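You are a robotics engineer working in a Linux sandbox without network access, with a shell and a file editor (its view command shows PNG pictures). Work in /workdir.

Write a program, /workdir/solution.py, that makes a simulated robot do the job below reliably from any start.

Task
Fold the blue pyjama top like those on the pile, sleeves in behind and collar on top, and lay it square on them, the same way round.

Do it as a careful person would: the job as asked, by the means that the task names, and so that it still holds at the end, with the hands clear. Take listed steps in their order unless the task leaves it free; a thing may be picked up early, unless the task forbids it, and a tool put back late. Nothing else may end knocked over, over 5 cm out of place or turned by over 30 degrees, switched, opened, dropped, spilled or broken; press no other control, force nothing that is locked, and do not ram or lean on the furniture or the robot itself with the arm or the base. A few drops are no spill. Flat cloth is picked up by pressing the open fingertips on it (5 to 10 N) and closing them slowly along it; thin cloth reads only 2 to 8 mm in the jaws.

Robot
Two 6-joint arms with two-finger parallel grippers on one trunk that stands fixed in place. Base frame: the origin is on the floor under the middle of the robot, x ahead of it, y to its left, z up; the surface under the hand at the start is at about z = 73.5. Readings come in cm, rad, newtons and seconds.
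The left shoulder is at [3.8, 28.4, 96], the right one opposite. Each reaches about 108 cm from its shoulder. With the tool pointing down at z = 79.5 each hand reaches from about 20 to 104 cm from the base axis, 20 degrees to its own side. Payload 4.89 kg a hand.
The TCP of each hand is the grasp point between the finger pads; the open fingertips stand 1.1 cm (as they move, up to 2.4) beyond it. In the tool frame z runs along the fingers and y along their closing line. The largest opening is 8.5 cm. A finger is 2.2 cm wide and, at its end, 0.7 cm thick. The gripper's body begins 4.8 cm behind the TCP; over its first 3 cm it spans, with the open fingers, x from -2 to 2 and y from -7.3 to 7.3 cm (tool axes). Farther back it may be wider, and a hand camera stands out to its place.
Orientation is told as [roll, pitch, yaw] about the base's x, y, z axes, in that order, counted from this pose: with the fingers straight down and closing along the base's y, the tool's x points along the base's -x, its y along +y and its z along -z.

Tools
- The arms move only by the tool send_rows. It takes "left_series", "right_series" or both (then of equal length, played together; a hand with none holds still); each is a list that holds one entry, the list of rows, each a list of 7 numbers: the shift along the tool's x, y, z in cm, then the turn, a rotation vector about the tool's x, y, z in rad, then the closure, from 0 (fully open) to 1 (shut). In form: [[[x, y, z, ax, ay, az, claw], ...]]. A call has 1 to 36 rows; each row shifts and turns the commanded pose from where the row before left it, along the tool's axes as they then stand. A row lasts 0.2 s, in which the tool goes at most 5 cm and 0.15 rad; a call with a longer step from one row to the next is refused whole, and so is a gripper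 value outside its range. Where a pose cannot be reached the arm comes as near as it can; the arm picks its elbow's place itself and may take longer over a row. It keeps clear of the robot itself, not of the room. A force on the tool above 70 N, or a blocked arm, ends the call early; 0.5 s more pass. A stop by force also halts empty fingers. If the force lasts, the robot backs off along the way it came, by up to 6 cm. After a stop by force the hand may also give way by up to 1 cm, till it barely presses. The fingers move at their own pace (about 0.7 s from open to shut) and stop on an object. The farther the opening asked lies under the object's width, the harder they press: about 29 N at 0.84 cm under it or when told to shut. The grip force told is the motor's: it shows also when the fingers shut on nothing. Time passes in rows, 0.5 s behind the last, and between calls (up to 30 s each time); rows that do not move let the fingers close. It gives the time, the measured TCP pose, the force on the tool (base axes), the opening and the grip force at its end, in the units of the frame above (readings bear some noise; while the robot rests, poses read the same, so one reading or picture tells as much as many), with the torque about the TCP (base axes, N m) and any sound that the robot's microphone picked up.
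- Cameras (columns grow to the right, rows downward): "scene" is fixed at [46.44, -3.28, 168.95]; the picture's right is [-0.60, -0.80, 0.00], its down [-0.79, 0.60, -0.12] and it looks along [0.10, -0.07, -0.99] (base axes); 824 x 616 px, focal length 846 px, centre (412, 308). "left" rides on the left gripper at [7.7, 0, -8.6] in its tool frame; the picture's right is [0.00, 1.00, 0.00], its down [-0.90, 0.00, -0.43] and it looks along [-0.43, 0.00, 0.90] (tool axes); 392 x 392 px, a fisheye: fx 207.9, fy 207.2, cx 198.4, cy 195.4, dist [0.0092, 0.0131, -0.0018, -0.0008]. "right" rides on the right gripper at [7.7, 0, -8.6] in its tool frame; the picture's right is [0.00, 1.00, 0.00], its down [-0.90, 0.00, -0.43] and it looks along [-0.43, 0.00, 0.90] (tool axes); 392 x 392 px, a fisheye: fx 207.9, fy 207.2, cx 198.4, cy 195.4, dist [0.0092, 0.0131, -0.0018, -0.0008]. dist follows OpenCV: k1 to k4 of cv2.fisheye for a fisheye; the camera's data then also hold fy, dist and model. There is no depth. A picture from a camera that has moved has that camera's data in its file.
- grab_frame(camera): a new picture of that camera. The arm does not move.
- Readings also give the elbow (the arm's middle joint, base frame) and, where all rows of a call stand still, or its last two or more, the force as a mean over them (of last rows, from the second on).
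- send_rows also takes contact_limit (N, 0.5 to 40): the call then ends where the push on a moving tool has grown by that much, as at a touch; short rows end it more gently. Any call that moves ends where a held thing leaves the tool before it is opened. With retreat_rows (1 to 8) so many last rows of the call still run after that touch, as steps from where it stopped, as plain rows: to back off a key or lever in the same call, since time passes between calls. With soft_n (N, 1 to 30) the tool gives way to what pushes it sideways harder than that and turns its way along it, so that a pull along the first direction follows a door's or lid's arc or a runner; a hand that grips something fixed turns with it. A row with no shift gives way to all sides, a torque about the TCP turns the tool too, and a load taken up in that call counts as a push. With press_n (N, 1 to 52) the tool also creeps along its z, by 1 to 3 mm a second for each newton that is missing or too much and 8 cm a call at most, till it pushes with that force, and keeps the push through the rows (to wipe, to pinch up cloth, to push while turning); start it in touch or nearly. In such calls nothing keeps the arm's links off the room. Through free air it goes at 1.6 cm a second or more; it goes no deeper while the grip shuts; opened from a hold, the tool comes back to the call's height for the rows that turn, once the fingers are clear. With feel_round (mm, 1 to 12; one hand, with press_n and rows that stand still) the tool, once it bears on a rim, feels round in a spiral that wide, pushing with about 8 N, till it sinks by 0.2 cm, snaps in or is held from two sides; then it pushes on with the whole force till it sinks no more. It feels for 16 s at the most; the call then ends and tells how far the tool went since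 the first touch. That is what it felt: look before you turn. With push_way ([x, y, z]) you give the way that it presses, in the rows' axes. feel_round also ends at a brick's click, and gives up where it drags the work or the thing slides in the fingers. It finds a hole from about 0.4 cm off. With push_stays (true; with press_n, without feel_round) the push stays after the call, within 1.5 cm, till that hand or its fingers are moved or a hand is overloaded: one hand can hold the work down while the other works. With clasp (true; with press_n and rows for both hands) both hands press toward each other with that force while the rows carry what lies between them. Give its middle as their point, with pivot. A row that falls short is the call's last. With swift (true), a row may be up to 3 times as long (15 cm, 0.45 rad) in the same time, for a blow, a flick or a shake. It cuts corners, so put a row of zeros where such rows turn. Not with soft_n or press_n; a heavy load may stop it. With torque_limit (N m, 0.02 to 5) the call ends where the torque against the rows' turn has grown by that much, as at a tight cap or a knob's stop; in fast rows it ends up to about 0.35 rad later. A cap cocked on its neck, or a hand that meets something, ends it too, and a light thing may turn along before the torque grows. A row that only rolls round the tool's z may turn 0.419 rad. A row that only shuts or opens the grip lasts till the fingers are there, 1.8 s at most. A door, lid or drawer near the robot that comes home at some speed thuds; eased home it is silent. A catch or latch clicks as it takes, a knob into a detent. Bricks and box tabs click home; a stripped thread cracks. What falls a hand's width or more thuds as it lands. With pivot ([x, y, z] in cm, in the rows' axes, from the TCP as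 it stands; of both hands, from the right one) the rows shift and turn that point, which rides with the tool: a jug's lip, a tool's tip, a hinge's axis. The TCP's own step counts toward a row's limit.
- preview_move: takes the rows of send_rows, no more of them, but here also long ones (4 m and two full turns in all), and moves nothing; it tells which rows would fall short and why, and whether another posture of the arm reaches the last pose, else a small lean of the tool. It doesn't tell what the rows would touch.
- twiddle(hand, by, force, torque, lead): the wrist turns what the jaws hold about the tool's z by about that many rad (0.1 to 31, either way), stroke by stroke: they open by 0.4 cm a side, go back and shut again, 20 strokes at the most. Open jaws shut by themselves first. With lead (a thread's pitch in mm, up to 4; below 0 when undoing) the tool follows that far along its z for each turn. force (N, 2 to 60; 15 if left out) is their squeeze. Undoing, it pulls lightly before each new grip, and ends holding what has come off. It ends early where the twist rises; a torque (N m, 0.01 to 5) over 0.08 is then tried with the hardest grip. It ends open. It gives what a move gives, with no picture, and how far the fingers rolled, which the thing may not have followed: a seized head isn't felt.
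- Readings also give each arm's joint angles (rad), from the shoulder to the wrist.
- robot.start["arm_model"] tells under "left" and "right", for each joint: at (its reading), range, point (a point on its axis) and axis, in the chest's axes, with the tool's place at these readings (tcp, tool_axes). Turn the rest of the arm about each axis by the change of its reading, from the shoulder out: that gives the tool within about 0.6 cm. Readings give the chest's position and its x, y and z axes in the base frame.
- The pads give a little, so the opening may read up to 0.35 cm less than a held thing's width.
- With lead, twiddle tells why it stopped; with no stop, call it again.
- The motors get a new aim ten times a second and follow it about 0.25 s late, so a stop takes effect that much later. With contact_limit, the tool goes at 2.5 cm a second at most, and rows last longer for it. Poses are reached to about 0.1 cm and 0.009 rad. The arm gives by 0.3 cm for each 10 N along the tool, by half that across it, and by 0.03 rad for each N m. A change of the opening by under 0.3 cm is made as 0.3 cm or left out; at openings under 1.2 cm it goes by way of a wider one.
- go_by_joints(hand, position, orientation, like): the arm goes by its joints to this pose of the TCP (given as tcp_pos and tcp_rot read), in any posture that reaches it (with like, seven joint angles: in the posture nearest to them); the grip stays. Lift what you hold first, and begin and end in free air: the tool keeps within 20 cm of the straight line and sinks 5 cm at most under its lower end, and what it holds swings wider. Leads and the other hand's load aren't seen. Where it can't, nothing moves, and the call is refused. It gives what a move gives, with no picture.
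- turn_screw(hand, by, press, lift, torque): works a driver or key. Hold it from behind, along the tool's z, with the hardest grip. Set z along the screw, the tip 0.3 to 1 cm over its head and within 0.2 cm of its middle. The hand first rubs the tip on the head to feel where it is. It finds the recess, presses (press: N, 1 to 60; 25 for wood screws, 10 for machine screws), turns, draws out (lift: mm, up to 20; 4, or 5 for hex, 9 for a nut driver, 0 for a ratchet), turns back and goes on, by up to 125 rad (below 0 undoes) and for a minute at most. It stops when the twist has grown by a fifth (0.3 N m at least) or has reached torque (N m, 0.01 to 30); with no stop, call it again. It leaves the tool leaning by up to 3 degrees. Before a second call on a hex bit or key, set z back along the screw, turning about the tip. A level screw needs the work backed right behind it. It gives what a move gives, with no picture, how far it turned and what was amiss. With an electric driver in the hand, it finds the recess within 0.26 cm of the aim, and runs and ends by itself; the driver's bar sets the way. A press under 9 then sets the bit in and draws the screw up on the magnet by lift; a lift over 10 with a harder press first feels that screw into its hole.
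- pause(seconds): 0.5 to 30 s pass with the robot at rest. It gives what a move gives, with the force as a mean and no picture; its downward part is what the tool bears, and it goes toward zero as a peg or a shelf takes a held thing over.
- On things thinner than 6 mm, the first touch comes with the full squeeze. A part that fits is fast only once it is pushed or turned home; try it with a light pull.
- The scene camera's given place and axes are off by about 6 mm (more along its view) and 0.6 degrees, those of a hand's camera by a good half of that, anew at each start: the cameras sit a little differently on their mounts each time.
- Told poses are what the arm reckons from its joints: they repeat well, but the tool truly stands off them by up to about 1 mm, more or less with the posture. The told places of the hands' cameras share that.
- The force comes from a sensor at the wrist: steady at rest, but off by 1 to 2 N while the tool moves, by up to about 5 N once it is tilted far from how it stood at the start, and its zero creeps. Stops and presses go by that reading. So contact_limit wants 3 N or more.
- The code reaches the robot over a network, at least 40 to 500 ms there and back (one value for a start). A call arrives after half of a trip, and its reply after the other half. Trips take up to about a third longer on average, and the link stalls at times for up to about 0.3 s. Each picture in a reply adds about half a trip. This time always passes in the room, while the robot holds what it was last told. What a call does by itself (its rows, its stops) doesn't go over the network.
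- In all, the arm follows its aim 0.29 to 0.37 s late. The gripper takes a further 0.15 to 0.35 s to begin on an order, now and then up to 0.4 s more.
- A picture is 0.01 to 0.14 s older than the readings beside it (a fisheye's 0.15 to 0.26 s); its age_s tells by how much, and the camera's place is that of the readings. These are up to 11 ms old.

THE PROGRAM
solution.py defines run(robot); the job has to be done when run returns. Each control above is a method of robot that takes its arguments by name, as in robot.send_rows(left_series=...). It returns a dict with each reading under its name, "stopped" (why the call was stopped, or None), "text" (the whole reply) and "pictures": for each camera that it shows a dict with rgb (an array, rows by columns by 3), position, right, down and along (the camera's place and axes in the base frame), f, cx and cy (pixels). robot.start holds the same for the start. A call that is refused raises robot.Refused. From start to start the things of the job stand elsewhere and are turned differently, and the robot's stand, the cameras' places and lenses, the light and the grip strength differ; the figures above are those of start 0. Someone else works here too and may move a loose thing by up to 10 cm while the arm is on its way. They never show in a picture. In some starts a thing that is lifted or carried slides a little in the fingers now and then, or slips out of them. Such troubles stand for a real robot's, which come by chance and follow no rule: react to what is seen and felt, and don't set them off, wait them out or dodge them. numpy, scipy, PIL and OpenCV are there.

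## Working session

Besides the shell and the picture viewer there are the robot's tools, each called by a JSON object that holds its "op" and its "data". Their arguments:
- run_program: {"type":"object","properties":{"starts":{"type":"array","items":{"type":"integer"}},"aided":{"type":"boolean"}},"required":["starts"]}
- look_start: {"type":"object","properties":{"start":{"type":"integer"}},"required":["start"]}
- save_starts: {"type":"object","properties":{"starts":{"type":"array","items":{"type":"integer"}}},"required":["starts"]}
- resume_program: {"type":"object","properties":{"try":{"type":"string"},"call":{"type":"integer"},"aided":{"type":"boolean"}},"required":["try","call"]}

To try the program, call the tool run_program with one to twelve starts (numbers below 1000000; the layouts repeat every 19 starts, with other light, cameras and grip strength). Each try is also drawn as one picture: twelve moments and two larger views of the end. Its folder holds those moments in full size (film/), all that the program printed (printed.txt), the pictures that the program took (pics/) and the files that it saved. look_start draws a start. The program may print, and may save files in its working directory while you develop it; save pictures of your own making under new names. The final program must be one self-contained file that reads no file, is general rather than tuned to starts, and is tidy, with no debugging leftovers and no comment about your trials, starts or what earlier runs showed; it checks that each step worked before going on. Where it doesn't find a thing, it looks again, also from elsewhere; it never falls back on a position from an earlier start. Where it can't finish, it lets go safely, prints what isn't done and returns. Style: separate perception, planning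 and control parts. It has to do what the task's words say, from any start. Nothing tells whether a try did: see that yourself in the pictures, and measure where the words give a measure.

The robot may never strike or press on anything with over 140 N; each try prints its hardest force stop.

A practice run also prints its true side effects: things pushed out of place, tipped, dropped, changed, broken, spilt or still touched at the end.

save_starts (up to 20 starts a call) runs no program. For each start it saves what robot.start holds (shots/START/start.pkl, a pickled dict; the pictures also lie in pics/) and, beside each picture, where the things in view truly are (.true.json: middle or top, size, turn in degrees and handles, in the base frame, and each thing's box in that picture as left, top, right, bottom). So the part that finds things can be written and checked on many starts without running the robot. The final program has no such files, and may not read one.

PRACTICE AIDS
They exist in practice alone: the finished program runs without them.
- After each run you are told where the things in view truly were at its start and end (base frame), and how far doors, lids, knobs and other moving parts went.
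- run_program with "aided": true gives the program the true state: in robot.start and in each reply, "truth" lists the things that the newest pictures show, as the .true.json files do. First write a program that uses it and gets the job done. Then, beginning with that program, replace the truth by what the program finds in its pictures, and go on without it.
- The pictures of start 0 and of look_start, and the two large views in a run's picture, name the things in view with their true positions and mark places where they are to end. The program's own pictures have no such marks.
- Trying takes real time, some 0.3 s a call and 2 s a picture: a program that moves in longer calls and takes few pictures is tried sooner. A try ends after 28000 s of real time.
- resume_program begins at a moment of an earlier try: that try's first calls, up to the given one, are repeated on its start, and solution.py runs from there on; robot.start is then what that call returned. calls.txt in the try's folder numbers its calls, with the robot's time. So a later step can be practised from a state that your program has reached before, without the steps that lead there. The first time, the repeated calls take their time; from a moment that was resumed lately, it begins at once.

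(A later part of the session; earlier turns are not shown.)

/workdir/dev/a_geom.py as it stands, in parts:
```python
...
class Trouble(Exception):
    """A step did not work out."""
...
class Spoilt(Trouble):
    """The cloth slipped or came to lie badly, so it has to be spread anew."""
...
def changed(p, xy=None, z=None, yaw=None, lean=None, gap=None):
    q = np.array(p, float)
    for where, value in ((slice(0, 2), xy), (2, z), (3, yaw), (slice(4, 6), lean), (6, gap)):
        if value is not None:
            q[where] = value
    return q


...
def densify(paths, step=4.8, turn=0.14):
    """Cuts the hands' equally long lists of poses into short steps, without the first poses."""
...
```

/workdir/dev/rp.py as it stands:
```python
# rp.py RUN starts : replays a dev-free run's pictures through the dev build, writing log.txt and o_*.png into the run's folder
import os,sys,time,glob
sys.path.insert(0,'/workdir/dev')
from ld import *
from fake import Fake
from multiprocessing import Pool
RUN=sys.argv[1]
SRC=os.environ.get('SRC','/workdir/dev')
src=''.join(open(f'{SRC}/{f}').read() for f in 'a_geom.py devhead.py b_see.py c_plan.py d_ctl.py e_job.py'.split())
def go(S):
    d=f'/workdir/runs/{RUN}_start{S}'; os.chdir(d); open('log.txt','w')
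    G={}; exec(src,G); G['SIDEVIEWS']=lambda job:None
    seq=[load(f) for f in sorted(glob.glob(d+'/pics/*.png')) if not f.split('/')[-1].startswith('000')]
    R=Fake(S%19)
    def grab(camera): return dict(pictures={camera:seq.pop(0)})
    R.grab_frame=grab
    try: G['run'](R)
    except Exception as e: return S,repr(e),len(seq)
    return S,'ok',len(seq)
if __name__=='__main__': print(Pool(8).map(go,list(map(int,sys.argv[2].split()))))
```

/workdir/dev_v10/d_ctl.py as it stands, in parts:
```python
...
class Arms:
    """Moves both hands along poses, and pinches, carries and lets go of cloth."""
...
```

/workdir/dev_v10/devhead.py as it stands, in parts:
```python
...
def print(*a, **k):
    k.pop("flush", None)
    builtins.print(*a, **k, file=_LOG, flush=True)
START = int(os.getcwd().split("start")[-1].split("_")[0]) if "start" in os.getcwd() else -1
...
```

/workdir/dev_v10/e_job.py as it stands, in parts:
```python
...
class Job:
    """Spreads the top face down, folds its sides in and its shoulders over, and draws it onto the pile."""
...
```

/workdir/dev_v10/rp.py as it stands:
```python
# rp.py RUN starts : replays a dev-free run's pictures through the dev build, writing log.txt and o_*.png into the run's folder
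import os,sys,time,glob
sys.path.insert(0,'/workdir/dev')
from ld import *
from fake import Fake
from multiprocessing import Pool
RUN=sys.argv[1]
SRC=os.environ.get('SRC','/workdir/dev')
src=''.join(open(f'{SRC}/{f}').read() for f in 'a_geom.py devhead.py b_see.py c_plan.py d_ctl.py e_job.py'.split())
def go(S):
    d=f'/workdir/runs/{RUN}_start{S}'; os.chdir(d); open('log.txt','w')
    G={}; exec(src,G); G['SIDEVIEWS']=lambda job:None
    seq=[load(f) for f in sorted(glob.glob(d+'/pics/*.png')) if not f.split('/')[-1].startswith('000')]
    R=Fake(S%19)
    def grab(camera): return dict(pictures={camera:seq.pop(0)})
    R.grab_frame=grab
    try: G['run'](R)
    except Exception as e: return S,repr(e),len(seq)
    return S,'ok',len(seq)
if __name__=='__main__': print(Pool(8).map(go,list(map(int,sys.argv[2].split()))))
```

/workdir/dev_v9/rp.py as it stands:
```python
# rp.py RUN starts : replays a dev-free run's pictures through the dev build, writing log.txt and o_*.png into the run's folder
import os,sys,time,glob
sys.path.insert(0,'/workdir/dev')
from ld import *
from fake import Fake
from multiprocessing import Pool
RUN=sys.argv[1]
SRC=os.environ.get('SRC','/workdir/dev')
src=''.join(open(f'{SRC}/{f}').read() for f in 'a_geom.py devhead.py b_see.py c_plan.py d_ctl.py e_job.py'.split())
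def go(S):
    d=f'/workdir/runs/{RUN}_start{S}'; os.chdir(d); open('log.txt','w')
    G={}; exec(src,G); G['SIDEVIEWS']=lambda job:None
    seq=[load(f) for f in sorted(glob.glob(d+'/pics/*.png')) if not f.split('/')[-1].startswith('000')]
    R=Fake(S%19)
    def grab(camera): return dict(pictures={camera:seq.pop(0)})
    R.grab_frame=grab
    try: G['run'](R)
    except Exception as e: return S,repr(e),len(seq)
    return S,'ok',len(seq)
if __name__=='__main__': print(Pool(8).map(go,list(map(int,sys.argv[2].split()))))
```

{"op": "run_program", "data": {"starts": [174,175,176,177,178,179,180,181,182,183,184,185]}}

```text
start 174: the program ran to its end; ended at 267 s after 117 calls; force stops 0; side effects: none; picture: runs/027_start174/film.png
truly, at the start (base frame, cm): blue pyjama top middle [51.9, -14.5, 77.0], its own corners (two of the hem, then the upper outer ends) [[54.2, -18.4, 73.8], [53.2, -14.4, 73.6], [56.6, -7.3, 73.6], [43.3, -20.4, 73.6]], the middle of its top edge [48.4, -10.2, 74.1], 21% lying open; folded pyjama top middle [50.8, -60.9, 76.6], turned -88.0 degrees; folded pyjama top middle [50.7, -60.6, 74.5], turned -91.0 degrees; laundry tub middle [83.7, 4.0, 75.7], turned -86.0 degrees; grey paperback book middle [83.0, 37.0, 105.5], turned -84.0 degrees; front half of the grey paperback book middle [83.0, 37.0, 106.4], turned to -0.0 degrees (shut 0.0, open 180.0); cover of the grey paperback book middle [83.0, 37.0, 106.9], turned to -0.0 degrees (shut 0.0, open 180.0)
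truly, at the end (base frame, cm): blue pyjama top middle [49.5, -60.7, 78.9], its own corners (two of the hem, then the upper outer ends) [[56.3, -56.2, 78.4], [54.5, -63.8, 78.4], [53.6, -60.2, 78.3], [54.9, -63.9, 79.2]], the middle of its top edge [62.0, -60.3, 77.8], 30% lying open; folded pyjama top middle [50.8, -61.0, 76.6], turned -88.0 degrees
truly, parts that move: front half of the grey paperback book turns from 0 (shut) to 180 (open) degrees: -0 at the start, -0 to -0 on the way, -0 at the end; cover of the grey paperback book turns from 0 (shut) to 180 (open) degrees: -0 at the start, -0 to -0 on the way, -0 at the end

start 175: the program ran to its end; ended at 273 s after 119 calls; force stops 0; side effects: none; picture: runs/027_start175/film.png
truly, at the start (base frame, cm): blue pyjama top middle [45.9, -20.6, 77.0], its own corners (two of the hem, then the upper outer ends) [[47.4, -25.0, 73.8], [47.2, -20.9, 73.6], [52.1, -14.7, 73.6], [36.2, -24.5, 73.6]], the middle of its top edge [43.5, -15.7, 74.2], 21% lying open; folded pyjama top middle [46.7, -79.8, 76.6], turned -60.0 degrees; folded pyjama top middle [46.3, -79.9, 74.5], turned -62.0 degrees
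truly, at the end (base frame, cm): blue pyjama top middle [46.5, -80.5, 78.9], its own corners (two of the hem, then the upper outer ends) [[51.3, -73.6, 78.7], [52.8, -79.5, 78.5], [49.4, -75.0, 78.9], [52.6, -81.1, 79.3]], the middle of its top edge [57.1, -75.0, 77.7], 30% lying open; cover of the grey paperback book middle [78.0, 32.0, 106.9], turned to -0.0 degrees (shut 0.0, open 180.0); front half of the grey paperback book middle [78.0, 32.0, 106.4], turned to -0.0 degrees (shut 0.0, open 180.0); grey paperback book middle [78.0, 32.0, 105.5], turned -84.0 degrees
truly, parts that move: cover of the grey paperback book turns from 0 (shut) to 180 (open) degrees: -0 at the start, -0 to -0 on the way, -0 at the end; front half of the grey paperback book turns from 0 (shut) to 180 (open) degrees: -0 at the start, -0 to -0 on the way, -0 at the end

start 176: the program ran to its end; ended at 357 s after 138 calls; force stops 0; side effects: none; picture: runs/027_start176/film.png
truly, at the start (base frame, cm): blue pyjama top middle [54.9, -13.7, 77.0], its own corners (two of the hem, then the upper outer ends) [[53.8, -18.2, 73.8], [55.9, -14.6, 73.6], [63.3, -11.9, 73.6], [44.6, -12.0, 73.6]], the middle of its top edge [55.4, -8.2, 74.2], 21% lying open; folded pyjama top middle [53.1, -62.0, 76.6], turned -87.0 degrees; folded pyjama top middle [53.0, -61.6, 74.5], turned -90.0 degrees; cover of the grey paperback book middle [88.0, 42.0, 106.9], turned to -0.0 degrees (shut 0.0, open 180.0); front half of the grey paperback book middle [88.0, 42.0, 106.4], turned to -0.0 degrees (shut 0.0, open 180.0); grey paperback book middle [88.0, 42.0, 105.5], turned -84.0 degrees
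truly, at the end (base frame, cm): blue pyjama top middle [52.3, -62.2, 78.8], its own corners (two of the hem, then the upper outer ends) [[60.1, -58.2, 78.5], [59.8, -64.0, 78.5], [54.4, -63.2, 79.1], [56.8, -65.7, 79.7]], the middle of its top edge [63.8, -61.9, 77.8], 29% lying open
truly, parts that move: cover of the grey paperback book turns from 0 (shut) to 180 (open) degrees: -0 at the start, -0 to -0 on the way, -0 at the end; front half of the grey paperback book turns from 0 (shut) to 180 (open) degrees: -0 at the start, -0 to -0 on the way, -0 at the end

start 177: the program ran to its end; ended at 283 s after 115 calls; force stops 0; side effects: none; picture: runs/027_start177/film.png
truly, at the start (base frame, cm): blue pyjama top middle [39.0, -4.5, 77.0], its own corners (two of the hem, then the upper outer ends) [[39.7, -9.1, 73.8], [40.2, -5.0, 73.6], [46.0, 0.3, 73.6], [28.8, -6.9, 73.6]], the middle of its top edge [37.3, 0.7, 74.2], 21% lying open; cover of the grey paperback book middle [73.0, 47.0, 106.9], turned to -0.0 degrees (shut 0.0, open 180.0); front half of the grey paperback book middle [73.0, 47.0, 106.4], turned to -0.0 degrees (shut 0.0, open 180.0); grey paperback book middle [73.0, 47.0, 105.5], turned -84.0 degrees; laundry tub middle [73.7, 14.0, 75.7], turned -86.0 degrees
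truly, at the end (base frame, cm): blue pyjama top middle [38.5, -67.0, 78.9], its own corners (two of the hem, then the upper outer ends) [[45.6, -62.9, 78.6], [45.5, -69.0, 78.5], [42.2, -68.6, 78.9], [43.5, -69.4, 80.3]], the middle of its top edge [50.5, -66.4, 77.8], 30% lying open; cover of the grey paperback book middle [73.0, 47.0, 106.9], turned to -0.0 degrees (shut 0.0, open 180.0); front half of the grey paperback book middle [73.0, 47.0, 106.4], turned to -0.0 degrees (shut 0.0, open 180.0); grey paperback book middle [73.0, 47.0, 105.5], turned -84.0 degrees
truly, parts that move: cover of the grey paperback book turns from 0 (shut) to 180 (open) degrees: -0 at the start, -0 to -0 on the way, -0 at the end; front half of the grey paperback book turns from 0 (shut) to 180 (open) degrees: -0 at the start, -0 to -0 on the way, -0 at the end

start 178: the program ran to its end; ended at 269 s after 117 calls; force stops 0; side effects: none; picture: runs/027_start178/film.png
truly, at the start (base frame, cm): blue pyjama top middle [56.4, -27.3, 77.0], its own corners (two of the hem, then the upper outer ends) [[56.7, -31.9, 73.8], [57.6, -27.8, 73.6], [63.7, -22.9, 73.6], [46.0, -28.9, 73.6]], the middle of its top edge [55.1, -21.9, 74.1], 21% lying open
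truly, at the end (base frame, cm): blue pyjama top middle [52.6, -78.2, 78.9], its own corners (two of the hem, then the upper outer ends) [[58.7, -73.3, 78.5], [58.6, -79.6, 78.5], [55.1, -80.6, 78.6], [57.7, -80.3, 79.8]], the middle of its top edge [64.9, -76.0, 77.8], 30% lying open
truly, parts that move: cover of the grey paperback book turns from 0 (shut) to 180 (open) degrees: -0 at the start, -0 to -0 on the way, -0 at the end; front half of the grey paperback book turns from 0 (shut) to 180 (open) degrees: -0 at the start, -0 to -0 on the way, -0 at the end

start 179: the program ran to its end; ended at 312 s after 118 calls; force stops 0; side effects: none; picture: runs/027_start179/film.png
truly, at the start (base frame, cm): blue pyjama top middle [57.6, -18.6, 77.0], its own corners (two of the hem, then the upper outer ends) [[58.4, -23.2, 73.8], [58.8, -19.1, 73.6], [64.6, -13.7, 73.6], [47.4, -21.1, 73.6]], the middle of its top edge [55.9, -13.4, 74.1], 20% lying open; folded pyjama top middle [54.3, -74.3, 76.6], turned -122.0 degrees; folded pyjama top middle [54.1, -73.5, 74.5], turned -125.0 degrees; laundry tub middle [88.7, -1.0, 75.7], turned -86.0 degrees
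truly, at the end (base frame, cm): blue pyjama top middle [53.2, -73.4, 78.9], its own corners (two of the hem, then the upper outer ends) [[61.7, -74.3, 78.6], [58.1, -79.4, 78.6], [54.2, -76.1, 79.2], [55.4, -78.4, 79.6]], the middle of its top edge [63.8, -78.6, 77.8], 30% lying open

start 180: the program ran to its end; ended at 261 s after 109 calls; force stops 0; side effects: none; picture: runs/027_start180/film.png
truly, at the start (base frame, cm): blue pyjama top middle [48.9, -7.7, 77.0], its own corners (two of the hem, then the upper outer ends) [[50.5, -12.1, 73.8], [50.2, -7.9, 73.6], [54.9, -1.6, 73.6], [39.4, -11.9, 73.6]], the middle of its top edge [46.3, -2.8, 74.2], 20% lying open; folded pyjama top middle [56.1, -63.2, 76.6], turned -108.0 degrees; folded pyjama top middle [55.9, -62.7, 74.5], turned -111.0 degrees; laundry tub middle [78.7, 9.0, 75.7], turned -86.0 degrees
truly, at the end (base frame, cm): blue pyjama top middle [54.8, -62.7, 78.9], its own corners (two of the hem, then the upper outer ends) [[61.6, -61.6, 78.5], [59.5, -67.1, 78.6], [55.9, -64.6, 78.7], [60.8, -66.7, 79.3]], the middle of its top edge [67.0, -66.9, 77.8], 32% lying open; cover of the grey paperback book middle [78.0, 42.0, 106.9], turned to -0.0 degrees (shut 0.0, open 180.0); front half of the grey paperback book middle [78.0, 42.0, 106.4], turned to -0.0 degrees (shut 0.0, open 180.0); grey paperback book middle [78.0, 42.0, 105.5], turned -84.0 degrees
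truly, parts that move: cover of the grey paperback book turns from 0 (shut) to 180 (open) degrees: -0 at the start, -0 to -0 on the way, -0 at the end; front half of the grey paperback book turns from 0 (shut) to 180 (open) degrees: -0 at the start, -0 to -0 on the way, -0 at the end

start 181: the program ran to its end; ended at 289 s after 118 calls; force stops 0; side effects: none; picture: runs/027_start181/film.png
truly, at the start (base frame, cm): blue pyjama top middle [39.3, -14.1, 77.0], its own corners (two of the hem, then the upper outer ends) [[38.5, -18.7, 73.8], [40.4, -15.0, 73.6], [47.6, -11.9, 73.6], [28.9, -13.0, 73.6]], the middle of its top edge [39.5, -8.6, 74.2], 20% lying open; folded pyjama top middle [41.4, -53.8, 76.6], turned -117.0 degrees; folded pyjama top middle [41.2, -53.0, 74.5], turned -119.0 degrees; laundry tub middle [73.7, 14.0, 75.7], turned -86.0 degrees; cover of the grey paperback book middle [73.0, 47.0, 106.9], turned to -0.0 degrees (shut 0.0, open 180.0); front half of the grey paperback book middle [73.0, 47.0, 106.4], turned to -0.0 degrees (shut 0.0, open 180.0); grey paperback book middle [73.0, 47.0, 105.5], turned -84.0 degrees
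truly, at the end (base frame, cm): blue pyjama top middle [39.9, -52.9, 78.8], its own corners (two of the hem, then the upper outer ends) [[47.7, -51.6, 78.6], [43.7, -56.6, 78.4], [43.4, -53.7, 78.5], [43.2, -54.8, 79.6]], the middle of its top edge [51.6, -58.1, 78.3], 31% lying open; cover of the grey paperback book middle [73.0, 47.0, 106.9], turned to -0.0 degrees (shut 0.0, open 180.0); front half of the grey paperback book middle [73.0, 47.0, 106.4], turned to -0.0 degrees (shut 0.0, open 180.0); grey paperback book middle [73.0, 47.0, 105.5], turned -84.0 degrees; folded pyjama top middle [41.4, -53.8, 76.6], turned -117.0 degrees; folded pyjama top middle [41.2, -53.0, 74.5], turned -119.0 degrees
truly, parts that move: cover of the grey paperback book turns from 0 (shut) to 180 (open) degrees: -0 at the start, -0 to -0 on the way, -0 at the end; front half of the grey paperback book turns from 0 (shut) to 180 (open) degrees: -0 at the start, -0 to -0 on the way, -0 at the end

start 182: the program ran to its end; ended at 246 s after 103 calls; force stops 0; side effects: none; picture: runs/027_start182/film.png
truly, at the start (base frame, cm): blue pyjama top middle [53.5, -12.6, 77.0], its own corners (two of the hem, then the upper outer ends) [[55.3, -16.9, 73.8], [54.8, -12.8, 73.6], [59.3, -6.3, 73.6], [44.1, -17.2, 73.6]], the middle of its top edge [50.8, -7.8, 74.1], 21% lying open; laundry tub middle [88.7, 9.0, 75.7], turned -86.0 degrees; grey paperback book middle [88.0, 42.0, 105.5], turned -84.0 degrees; front half of the grey paperback book middle [88.0, 42.0, 106.4], turned to -0.0 degrees (shut 0.0, open 180.0); cover of the grey paperback book middle [88.0, 42.0, 106.9], turned to -0.0 degrees (shut 0.0, open 180.0); folded pyjama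 top middle [63.2, -69.3, 76.6], turned -89.0 degrees; folded pyjama top middle [63.0, -69.0, 74.5], turned -92.0 degrees
truly, at the end (base frame, cm): blue pyjama top middle [62.3, -69.6, 78.9], its own corners (two of the hem, then the upper outer ends) [[70.5, -66.0, 78.5], [69.4, -71.7, 78.4], [63.0, -70.0, 78.2], [66.9, -73.0, 79.9]], the middle of its top edge [73.7, -69.1, 77.8], 29% lying open
truly, parts that move: front half of the grey paperback book turns from 0 (shut) to 180 (open) degrees: -0 at the start, -0 to -0 on the way, -0 at the end; cover of the grey paperback book turns from 0 (shut) to 180 (open) degrees: -0 at the start, -0 to -0 on the way, -0 at the end

start 183: the program ran to its end; ended at 324 s after 140 calls; force stops 0; side effects: none; picture: runs/027_start183/film.png
truly, at the start (base frame, cm): blue pyjama top middle [62.2, -2.1, 77.0], its own corners (two of the hem, then the upper outer ends) [[64.1, -6.3, 73.8], [63.5, -2.2, 73.6], [67.6, 4.5, 73.6], [53.0, -7.2, 73.6]], the middle of its top edge [59.1, 2.5, 74.2], 20% lying open; folded pyjama top middle [56.6, -54.4, 76.6], turned -74.0 degrees; folded pyjama top middle [56.4, -53.6, 74.5], turned -77.0 degrees
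truly, at the end (base frame, cm): blue pyjama top middle [55.2, -54.8, 79.0], its own corners (two of the hem, then the upper outer ends) [[60.7, -48.7, 78.4], [62.5, -55.6, 78.3], [57.8, -55.4, 78.3], [60.6, -57.1, 79.7]], the middle of its top edge [66.9, -51.2, 77.8], 30% lying open; folded pyjama top middle [56.6, -54.4, 76.6], turned -74.0 degrees
truly, parts that move: cover of the grey paperback book turns from 0 (shut) to 180 (open) degrees: -0 at the start, -0 to -0 on the way, -0 at the end; front half of the grey paperback book turns from 0 (shut) to 180 (open) degrees: -0 at the start, -0 to -0 on the way, -0 at the end

start 184: the program ran to its end; ended at 267 s after 109 calls; force stops 0; side effects: none; picture: runs/027_start184/film.png
truly, at the start (base frame, cm): blue pyjama top middle [51.6, -5.0, 77.0], its own corners (two of the hem, then the upper outer ends) [[53.4, -9.2, 73.8], [52.9, -5.1, 73.6], [57.2, 1.5, 73.6], [42.2, -9.7, 73.6]], the middle of its top edge [48.7, -0.2, 74.2], 20% lying open; folded pyjama top middle [50.5, -65.3, 76.6], turned -94.0 degrees; folded pyjama top middle [50.4, -65.3, 74.5], turned -96.0 degrees
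truly, at the end (base frame, cm): blue pyjama top middle [49.5, -65.5, 78.9], its own corners (two of the hem, then the upper outer ends) [[57.1, -62.5, 78.6], [56.7, -67.8, 78.5], [49.7, -66.3, 78.2], [53.0, -70.4, 79.1]], the middle of its top edge [61.4, -67.1, 77.8], 28% lying open

start 185: the program ran to its end; ended at 256 s after 111 calls; force stops 0; side effects: none; picture: runs/027_start185/film.png
truly, at the start (base frame, cm): blue pyjama top middle [39.5, -2.9, 77.0], its own corners (two of the hem, then the upper outer ends) [[41.8, -6.9, 73.8], [40.8, -2.8, 73.6], [44.2, 4.3, 73.6], [30.9, -8.8, 73.6]], the middle of its top edge [36.0, 1.4, 74.2], 20% lying open; laundry tub middle [73.7, 14.0, 75.7], turned -86.0 degrees; grey paperback book middle [73.0, 47.0, 105.5], turned -84.0 degrees; front half of the grey paperback book middle [73.0, 47.0, 106.4], turned to -0.0 degrees (shut 0.0, open 180.0); cover of the grey paperback book middle [73.0, 47.0, 106.9], turned to -0.0 degrees (shut 0.0, open 180.0); folded pyjama top middle [41.6, -55.1, 76.6], turned -69.0 degrees; folded pyjama top middle [41.3, -54.7, 74.5], turned -72.0 degrees
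truly, at the end (base frame, cm): blue pyjama top middle [39.9, -54.9, 79.0], its own corners (two of the hem, then the upper outer ends) [[45.3, -48.5, 78.5], [47.3, -55.8, 79.1], [42.7, -52.0, 78.9], [45.9, -55.7, 79.9]], the middle of its top edge [50.8, -50.4, 77.8], 30% lying open; cover of the grey paperback book middle [73.0, 47.0, 106.9], turned to -0.0 degrees (shut 0.0, open 180.0); front half of the grey paperback book middle [73.0, 47.0, 106.4], turned to -0.0 degrees (shut 0.0, open 180.0); grey paperback book middle [73.0, 47.0, 105.5], turned -84.0 degrees; folded pyjama top middle [41.6, -55.1, 76.6], turned -69.0 degrees; folded pyjama top middle [41.3, -54.7, 74.5], turned -72.0 degrees
truly, parts that move: front half of the grey paperback book turns from 0 (shut) to 180 (open) degrees: -0 at the start, -0 to -0 on the way, -0 at the end; cover of the grey paperback book turns from 0 (shut) to 180 (open) degrees: -0 at the start, -0 to -0 on the way, -0 at the end
```

```bash
cd /workdir/dev; for s in $(seq 174 185); do echo "$s: $(cat ../runs/027_start$s/printed.txt | head -3 | tr '\n' ' ')"; done; sed -i 's/17:(55.1,-51.1,-92)}/17:(55.1,-51.1,-92),13:(50.5,-65.3,-94),14:(41.6,-55.1,-69),18:(70.1,-93.9,-82)}/' w2.py; time python3 rp.py 027 "174 175 176 177 178 179 180 181 182 183 184 185" 2>&1 | tail -13; python3 w2.py 027 "174 175 176 177 178 179 180 181 182 183 184 185" last; for s in $(seq 174 185); do echo "== $s"; grep -E "FLAT|PEEL|Trying|Start|Not|NUDGE|PACKET|STACK" ../runs/027_start$s/log.txt | tail -n +2| sed -E 's/FLAT \[([^]]*)\] [^ ]+ L ([^ ]+) w [^ ]+ flat ([^ ]+) marks [0-9]+/F \1 L\2 f\3/' | cut -c1-110; done
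```

```text
174: 
175: 
176: 
177: 
178: 
179: 
180: 
181: 
182: 
183: 
184: 
185: 
[(174, 'ok', 0), (175, 'ok', 0), (176, 'ok', 0), (177, 'ok', 0), (178, 'ok', 0), (179, 'ok', 0), (180, 'ok', 0), (181, 'ok', 0), (182, 'ok', 0), (183, 'ok', 0), (184, 'ok', 0), (185, 'ok', 0)]
== 174
F  28.74 -25.82 L43.2 f0.942 [32.3  22.32] [ 34.95 -18.77]
PEEL -1
F  29.13 -15.75 L42.6 f0.958 [32.48 23.39] [ 32.77 -24.65]
PACKET [ 53.92 -16.88] -3.10 L 23.5 w 17.8 marks [11.43 -0.09] []
STACK union [-12.1   -9.29] [11.89 10.16] ('miss 0.8', array([-0.17, -0.69]), 'turn 0.8') over 0.9
== 175
F  25.4  -27.84 L41.8 f0.918 [31.92 22.26] [ 32.9  -18.74]
PEEL -1
F  24.59 -16.54 L43.0 f0.952 [32.19 23.22] [ 31.76 -24.85]
PACKET [ 50.42 -18.1 ] 3.07 L 23.6 w 18.7 marks [11.38  0.68] []
STACK union [-11.66 -11.  ] [11.63  9.24] ('miss 2.9', array([ 0.42, -1.61]), 'turn -6.0') over 1.6
== 176
F  35.2  -28.06 L41.7 f0.908 [33.99 17.48] [ 33.63 -18.33]
PEEL -1
F  35.65 -21.46 L42.8 f0.953 [34.44 18.44] [ 33.05 -24.42]
PEEL 1
F  35.32 -27.99 L42.5 f0.955 [31.44 21.1 ] [ 33.24 -24.59]
F  34.28 -20.44 L42.9 f0.960 [32.13 21.58] [ 32.93 -24.83]
PACKET [ 59.13 -23.06] 3.03 L 23.2 w 18.7 marks [10.55  0.34] []
STACK union [-11.56  -9.76] [11.85  9.72] ('miss 1.2', array([-0.01, -0.96]), 'turn -1.3') over 0.5
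== 177
F  21.6  -27.64 L42.0 f0.938 [32.26 22.16] [ 33.75 -18.65]
PEEL -1
F  23.02 -16.92 L42.6 f0.970 [33.18 22.55] [ 31.91 -24.73]
PACKET [ 51.62 -19.37] 3.07 L 23.5 w 18.7 marks [10.59  0.07] []
STACK union [-11.98  -9.77] [11.79 10.57] ('miss 0.9', array([-0.18, -0.27]), 'turn 3.2') over 1.2
== 178
F  30.   -35.46 L42.0 f0.945 [29.02 22.43] [ 35.18 -18.57]
PEEL -1
F  30.2  -25.83 L42.1 f0.956 [30.02 23.14] [ 32.62 -24.63]
PACKET [ 55.55 -27.09] 3.13 L 23.8 w 18.6 marks [11.23  0.45] []
STACK union [-12.17  -9.16] [11.97 11.53] ('miss 0.7', array([0.19, 0.04]), 'turn 3.1') over 2.2
== 179
F  34.39 -31.57 L42.6 f0.914 [32.47 17.95] [ 34.73 -18.92]
PEEL -1
F  33.22 -21.16 L43.4 f0.947 [34.67 21.08] [ 33.36 -24.56]
PACKET [ 59.67 -24.1 ] 3.05 L 23.7 w 18.9 marks [10.57  0.59] []
STACK union [-12.11  -9.68] [11.85 10.43] ('miss 0.5', array([-0.02, -0.47]), 'turn 0.0') over 1.1
== 180
F  28.37 -32.29 L42.6 f0.939 [32.35 21.16] [ 34.28 -18.19]
PEEL -1
F  28.01 -25.04 L43.1 f0.957 [32.68 22.82] [ 33.69 -24.45]
PACKET [ 54.68 -25.17] -3.10 L 24.3 w 18.9 marks [11.55  0.05] []
STACK union [-12.23 -10.12] [12.02 10.95] ('miss 0.6', array([ 0.02, -0.52]), 'turn 0.5') over 1.5
== 181
F  22.17 -24.28 L42.3 f0.930 [29.95 20.92] [ 35.13 -18.11]
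PEEL -1
F  23.19 -16.87 L42.9 f0.957 [30.71 21.98] [ 33.93 -22.16]
PACKET [ 51.41 -18.31] 3.11 L 24.4 w 17.8 marks [11.56  0.3 ] []
STACK union [-12.68  -9.55] [11.91 10.07] ('miss 0.6', array([-0.26, -0.51]), 'turn 0.6') over 1.3
== 182
F  34.72 -31.24 L42.8 f0.949 [31.   20.39] [ 33.08 -24.77]
F  33.82 -19.95 L43.2 f0.954 [31.64 21.12] [ 32.94 -25.1 ]
PACKET [ 60.06 -22.72] 3.00 L 22.9 w 18.9 marks [10.55  0.4 ] []
STACK union [-11.44 -10.29] [11.62  9.63] ('miss 2.0', array([ 0.05, -1.09]), 'turn -4.2') over 0.9
== 183
F  40.39 -22.09 L43.4 f0.927 [30.76 19.96] [ 35.05 -19.03]
PEEL -1
F  39.58 -11.09 L43.4 f0.946 [30.33 21.51] [ 35.19 -21.5 ]
F  40.97 -21.   L42.9 f0.954 [29.22 22.04] [ 35.63 -20.8 ]
PEEL -1
F  40.4  -11.78 L43.3 f0.953 [30.06 21.82] [ 32.31 -24.61]
PACKET [ 64.59 -12.89] 3.08 L 23.9 w 18.6 marks [11.23  0.82] []
STACK union [-12.34  -9.75] [12.22  9.92] ('miss 1.0', array([-0.18, -0.94]), 'turn 0.4') over 0.9
== 184
F  32.83 -31.31 L42.7 f0.936 [31.11 19.74] [ 35.47 -18.02]
PEEL -1
F  32.36 -21.25 L42.9 f0.956 [30.92 21.23] [ 32.5  -23.98]
PACKET [ 53.93 -20.41] -3.06 L 23.4 w 17.5 marks [10.9  -0.02] []
STACK union [-11.65  -9.49] [11.64  9.15] ('miss 1.9', array([ 0.23, -1.2 ]), 'turn -3.4') over 0.3
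== 185
F  24.58 -27.   L42.5 f0.930 [32.92 19.97] [ 34.52 -18.67]
PEEL -1
F  24.24 -19.08 L42.4 f0.959 [32.27 21.57] [ 31.79 -24.5 ]
PACKET [ 51.45 -16.75] -3.03 L 23.9 w 18.9 marks [11.2   0.16] []
STACK union [-12.26  -9.43] [11.81 11.03] ('miss 0.4', array([-0.2 , -0.27]), 'turn 0.5') over 1.6
real	1m58.351s
user	3m42.295s
sys	0m6.307s
```

View /workdir/v/a.jpg

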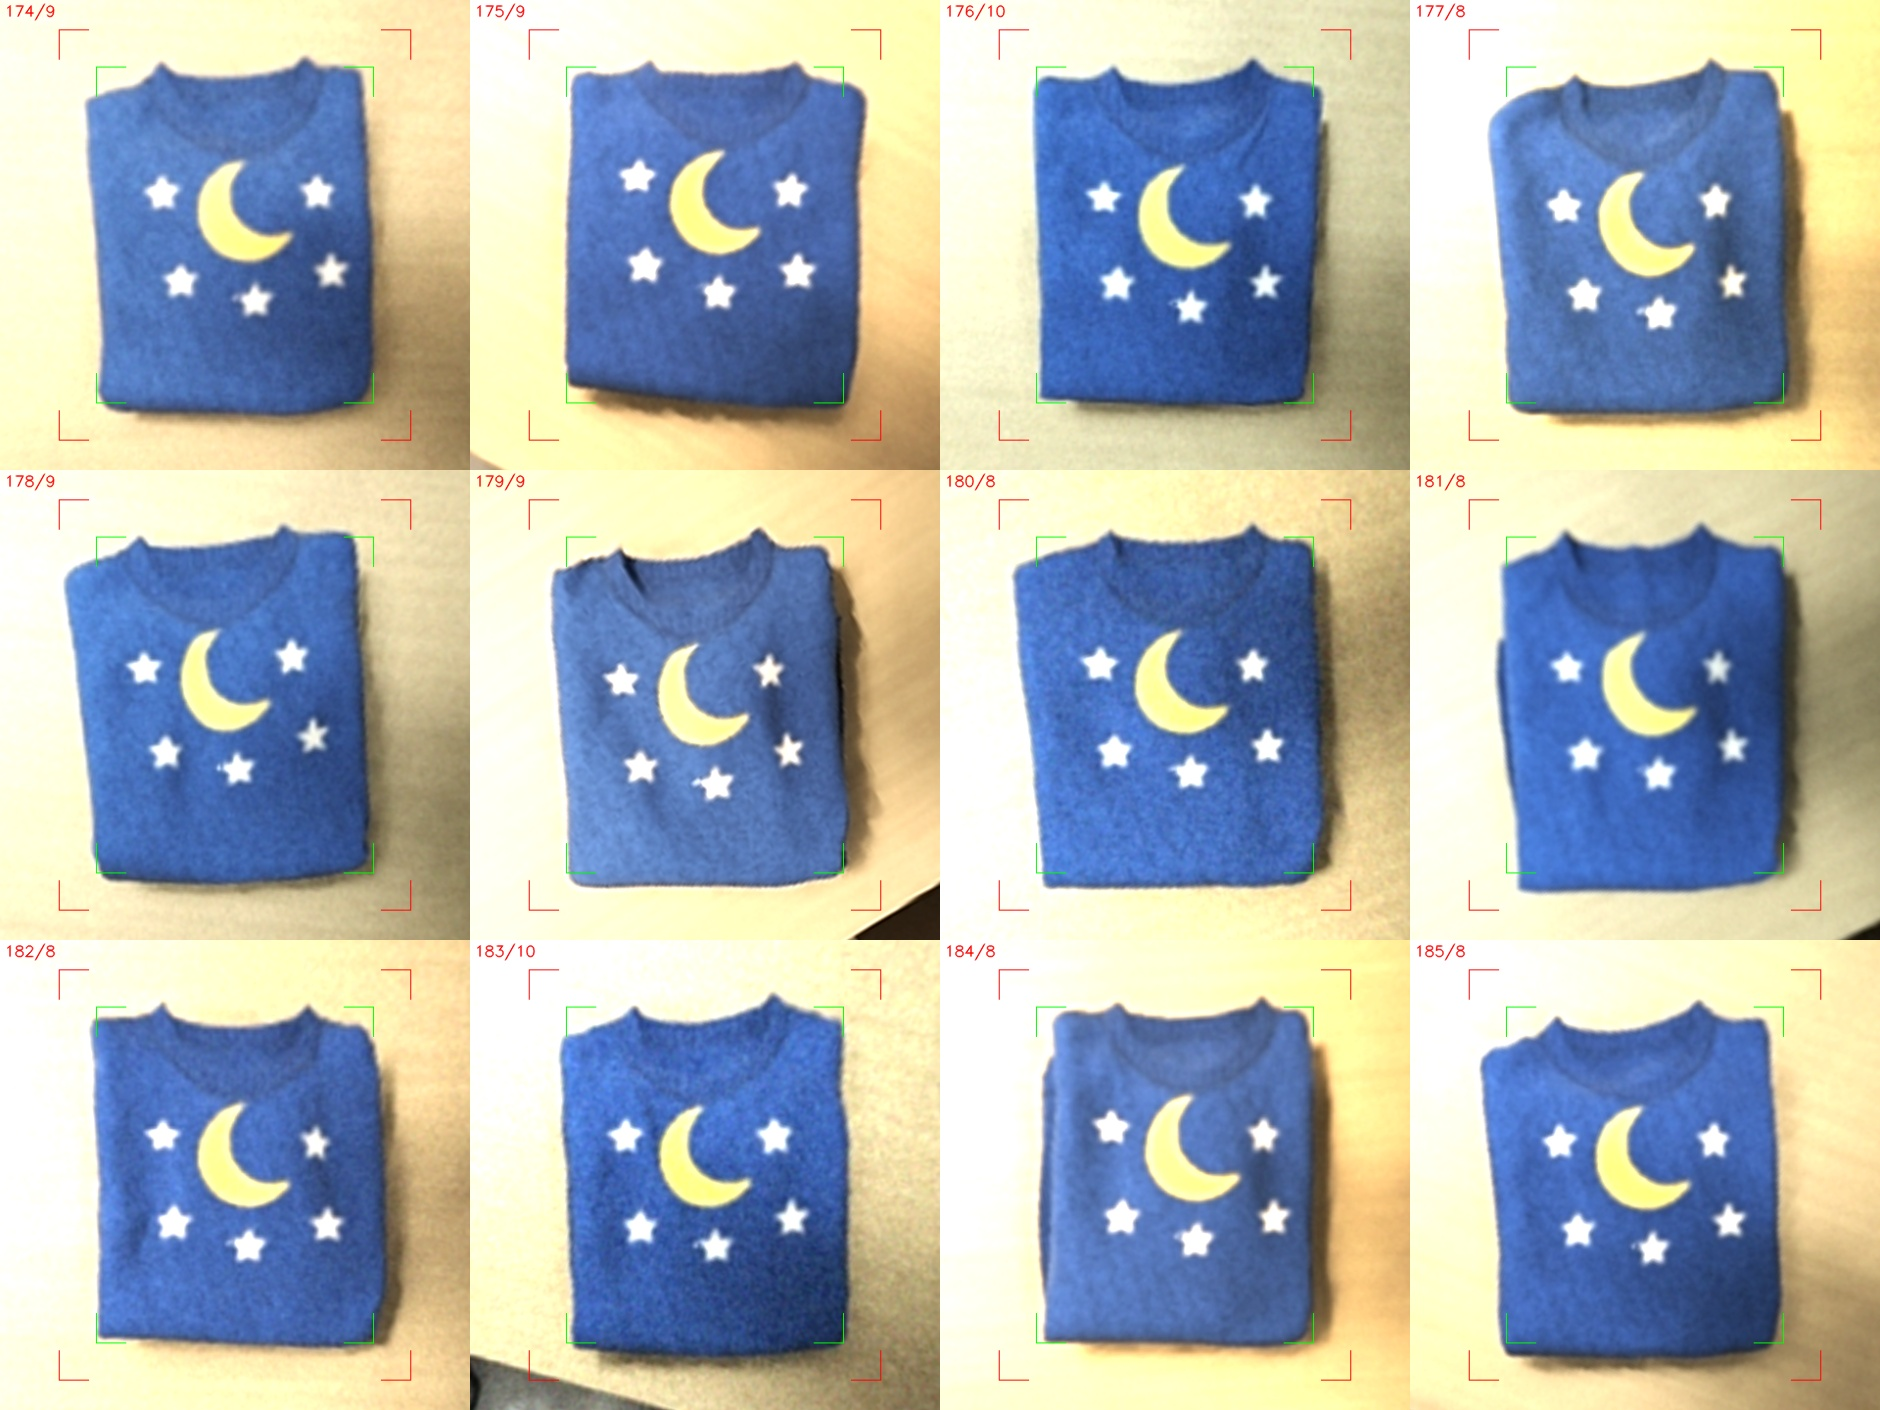

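View /workdir/runs/027_start178/film.png

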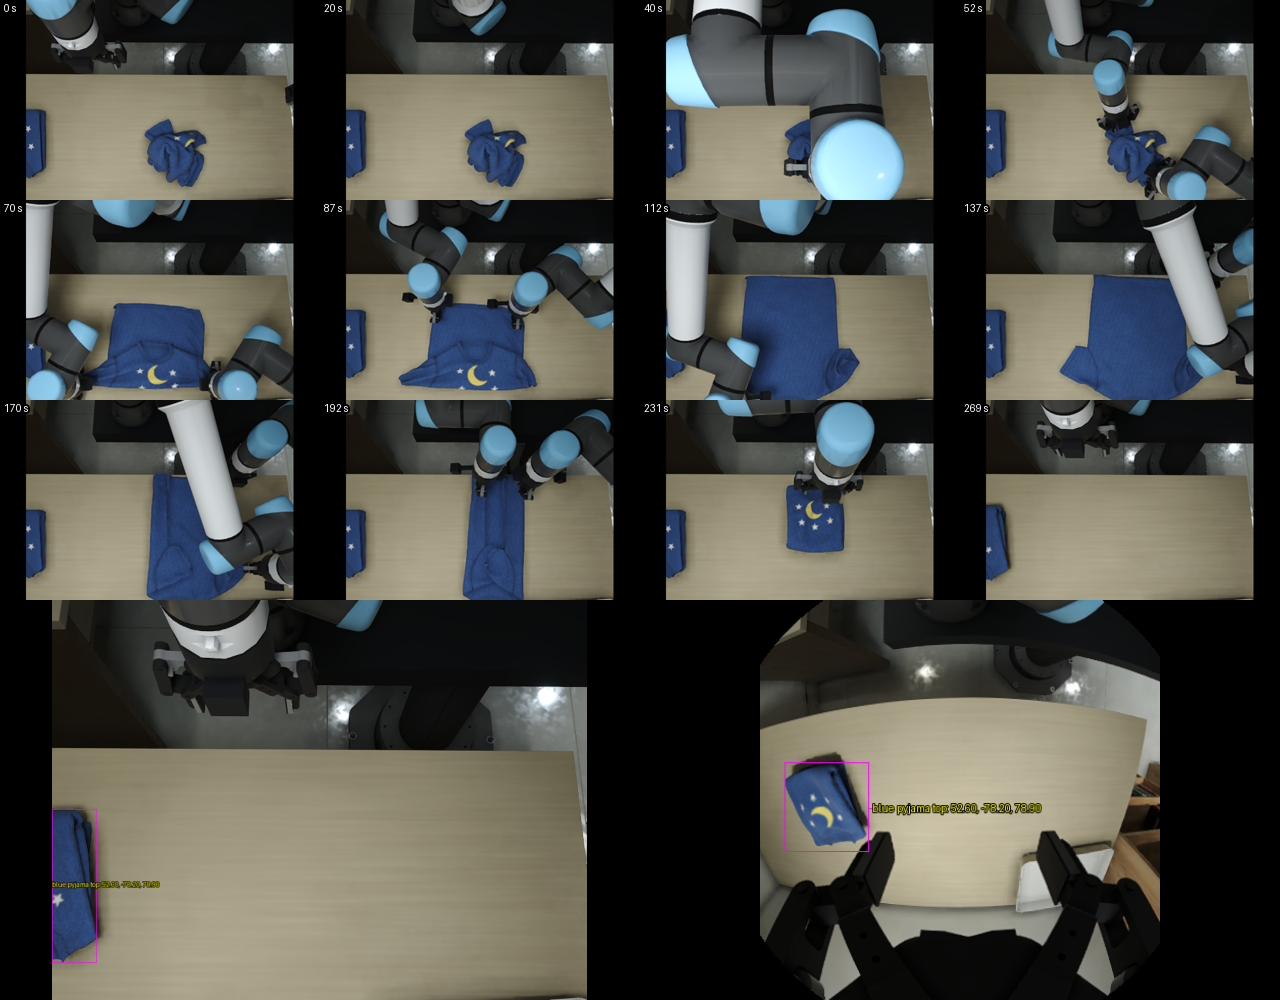

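```bash
cd /workdir; ls runs/027_start178/film
```

```text
00_0s.png
01_20s.png
02_40s.png
03_52s.png
04_70s.png
05_87s.png
06_112s.png
07_137s.png
08_170s.png
09_192s.png
10_231s.png
11_269s.png
```

```bash
cd /workdir/dev; cat > tail.py <<'EOF'

# development only: the program lets go by itself part way through one step, to exercise the recovery code
import sys
FAULTS = [("lay_by_hem", 1, "left", 0.3), ("lay_by_hem", 1, "right", 0.65), ("fold_side", 1, "right", 0.45), ("fold_side", 2, "right", 0.6),
          ("fold_over", 1, "right", 0.3), ("fold_over", 1, "left", 0.7), ("stack", 1, "right", 0.25), ("stack", 1, "right", 0.6),
          ("stack", 1, "right", 0.85), ("pile",), ("table",), ("draw_aside", 2, "left", 0.4)]
FAULT = FAULTS[(START - 186) % 12]
COUNT = [0]
_follow = Arms.follow
def _stack():
    f, names = sys._getframe(2), []
    while f and len(names) < 6:
        names.append(f.f_code.co_name); f = f.f_back
    return names
def follow(self, paths, step=4.8, settle=0, **o):
    names = _stack()
    if len(FAULT) > 1 and names[0] == "carry" and FAULT[0] in names:
        COUNT[0] += 1
        if COUNT[0] == FAULT[1]:
            hand = FAULT[2] if FAULT[2] in paths else max(paths)
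            rows = densify({h: [self.aim[h]] + list(p) for h, p in paths.items()}, step)
            k = max(1, int(round(len(rows[hand]) * FAULT[3])))
            _follow(self, {h: r[:k] for h, r in rows.items()}, step + 0.1)
            print("INJECT", FAULT, self.aim[hand])
            _follow(self, {hand: [changed(self.aim[hand], gap=2.5)]}, settle=2)
            _follow(self, {hand: [changed(self.aim[hand], z=self.aim[hand][2] + 2.5)]})
            _follow(self, {hand: [changed(self.aim[hand], gap=0.0)]}, settle=3)
            return False
    return _follow(self, paths, step, settle, **o)
Arms.follow = follow
_square, _fold, _find = Job.set_square, Job.fold, Job.find_top
def set_square(self, packet):
    _square(self, packet)
    if FAULT[0] == "pile" and not COUNT[0]:
        COUNT[0] = 1; raise Spoilt("INJECT pile")
def fold(self):
    packet = _fold(self)
    if FAULT[0] == "table" and not COUNT[0]:
        COUNT[0] = 1; raise Spoilt("INJECT table")
    return packet
def find_top(self):
    if self.arms.reading["time"] > 1000: raise Trouble("development time limit")
    return _find(self)
Job.set_square, Job.fold, Job.find_top = set_square, fold, find_top
EOF
./mk.sh a_geom.py devhead.py b_see.py c_plan.py d_ctl.py e_job.py tail.py; for k in 0 2 4 6 9 10; do python3 smoke.py 027 174 "G_=None; FAULT=FAULTS[$k]" 2>&1 | tail -3; grep -E "INJECT|Start|Not done" /tmp/sm_start70/log.txt | cut -c1-120; done
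```

```text
built
19.63204288482666 0
INJECT ('lay_by_hem', 1, 'left', 0.3) [ 59.81 -12.42 106.4    1.53  -0.07   0.04   0.  ]
21.647507429122925 0
INJECT ('fold_side', 1, 'right', 0.45) [ 61.64 -29.5   85.32  -0.04   0.01   0.25   0.  ]
22.60679841041565 0
INJECT ('fold_over', 1, 'right', 0.3) [ 71.42 -26.02  85.9    1.51  -0.    -0.     0.  ]
22.63274645805359 0
INJECT ('stack', 1, 'right', 0.25) [ 72.51 -24.75  77.49   1.35   0.58  -0.16   0.  ]
32.40439176559448 0
Starting over: INJECT pile.
Starting over: the loose top is not to be seen.
Not done: the loose top is not to be seen.
22.206908464431763 0
Starting over: INJECT table.
Starting over: the loose top is not to be seen.
Not done: the loose top is not to be seen.
```

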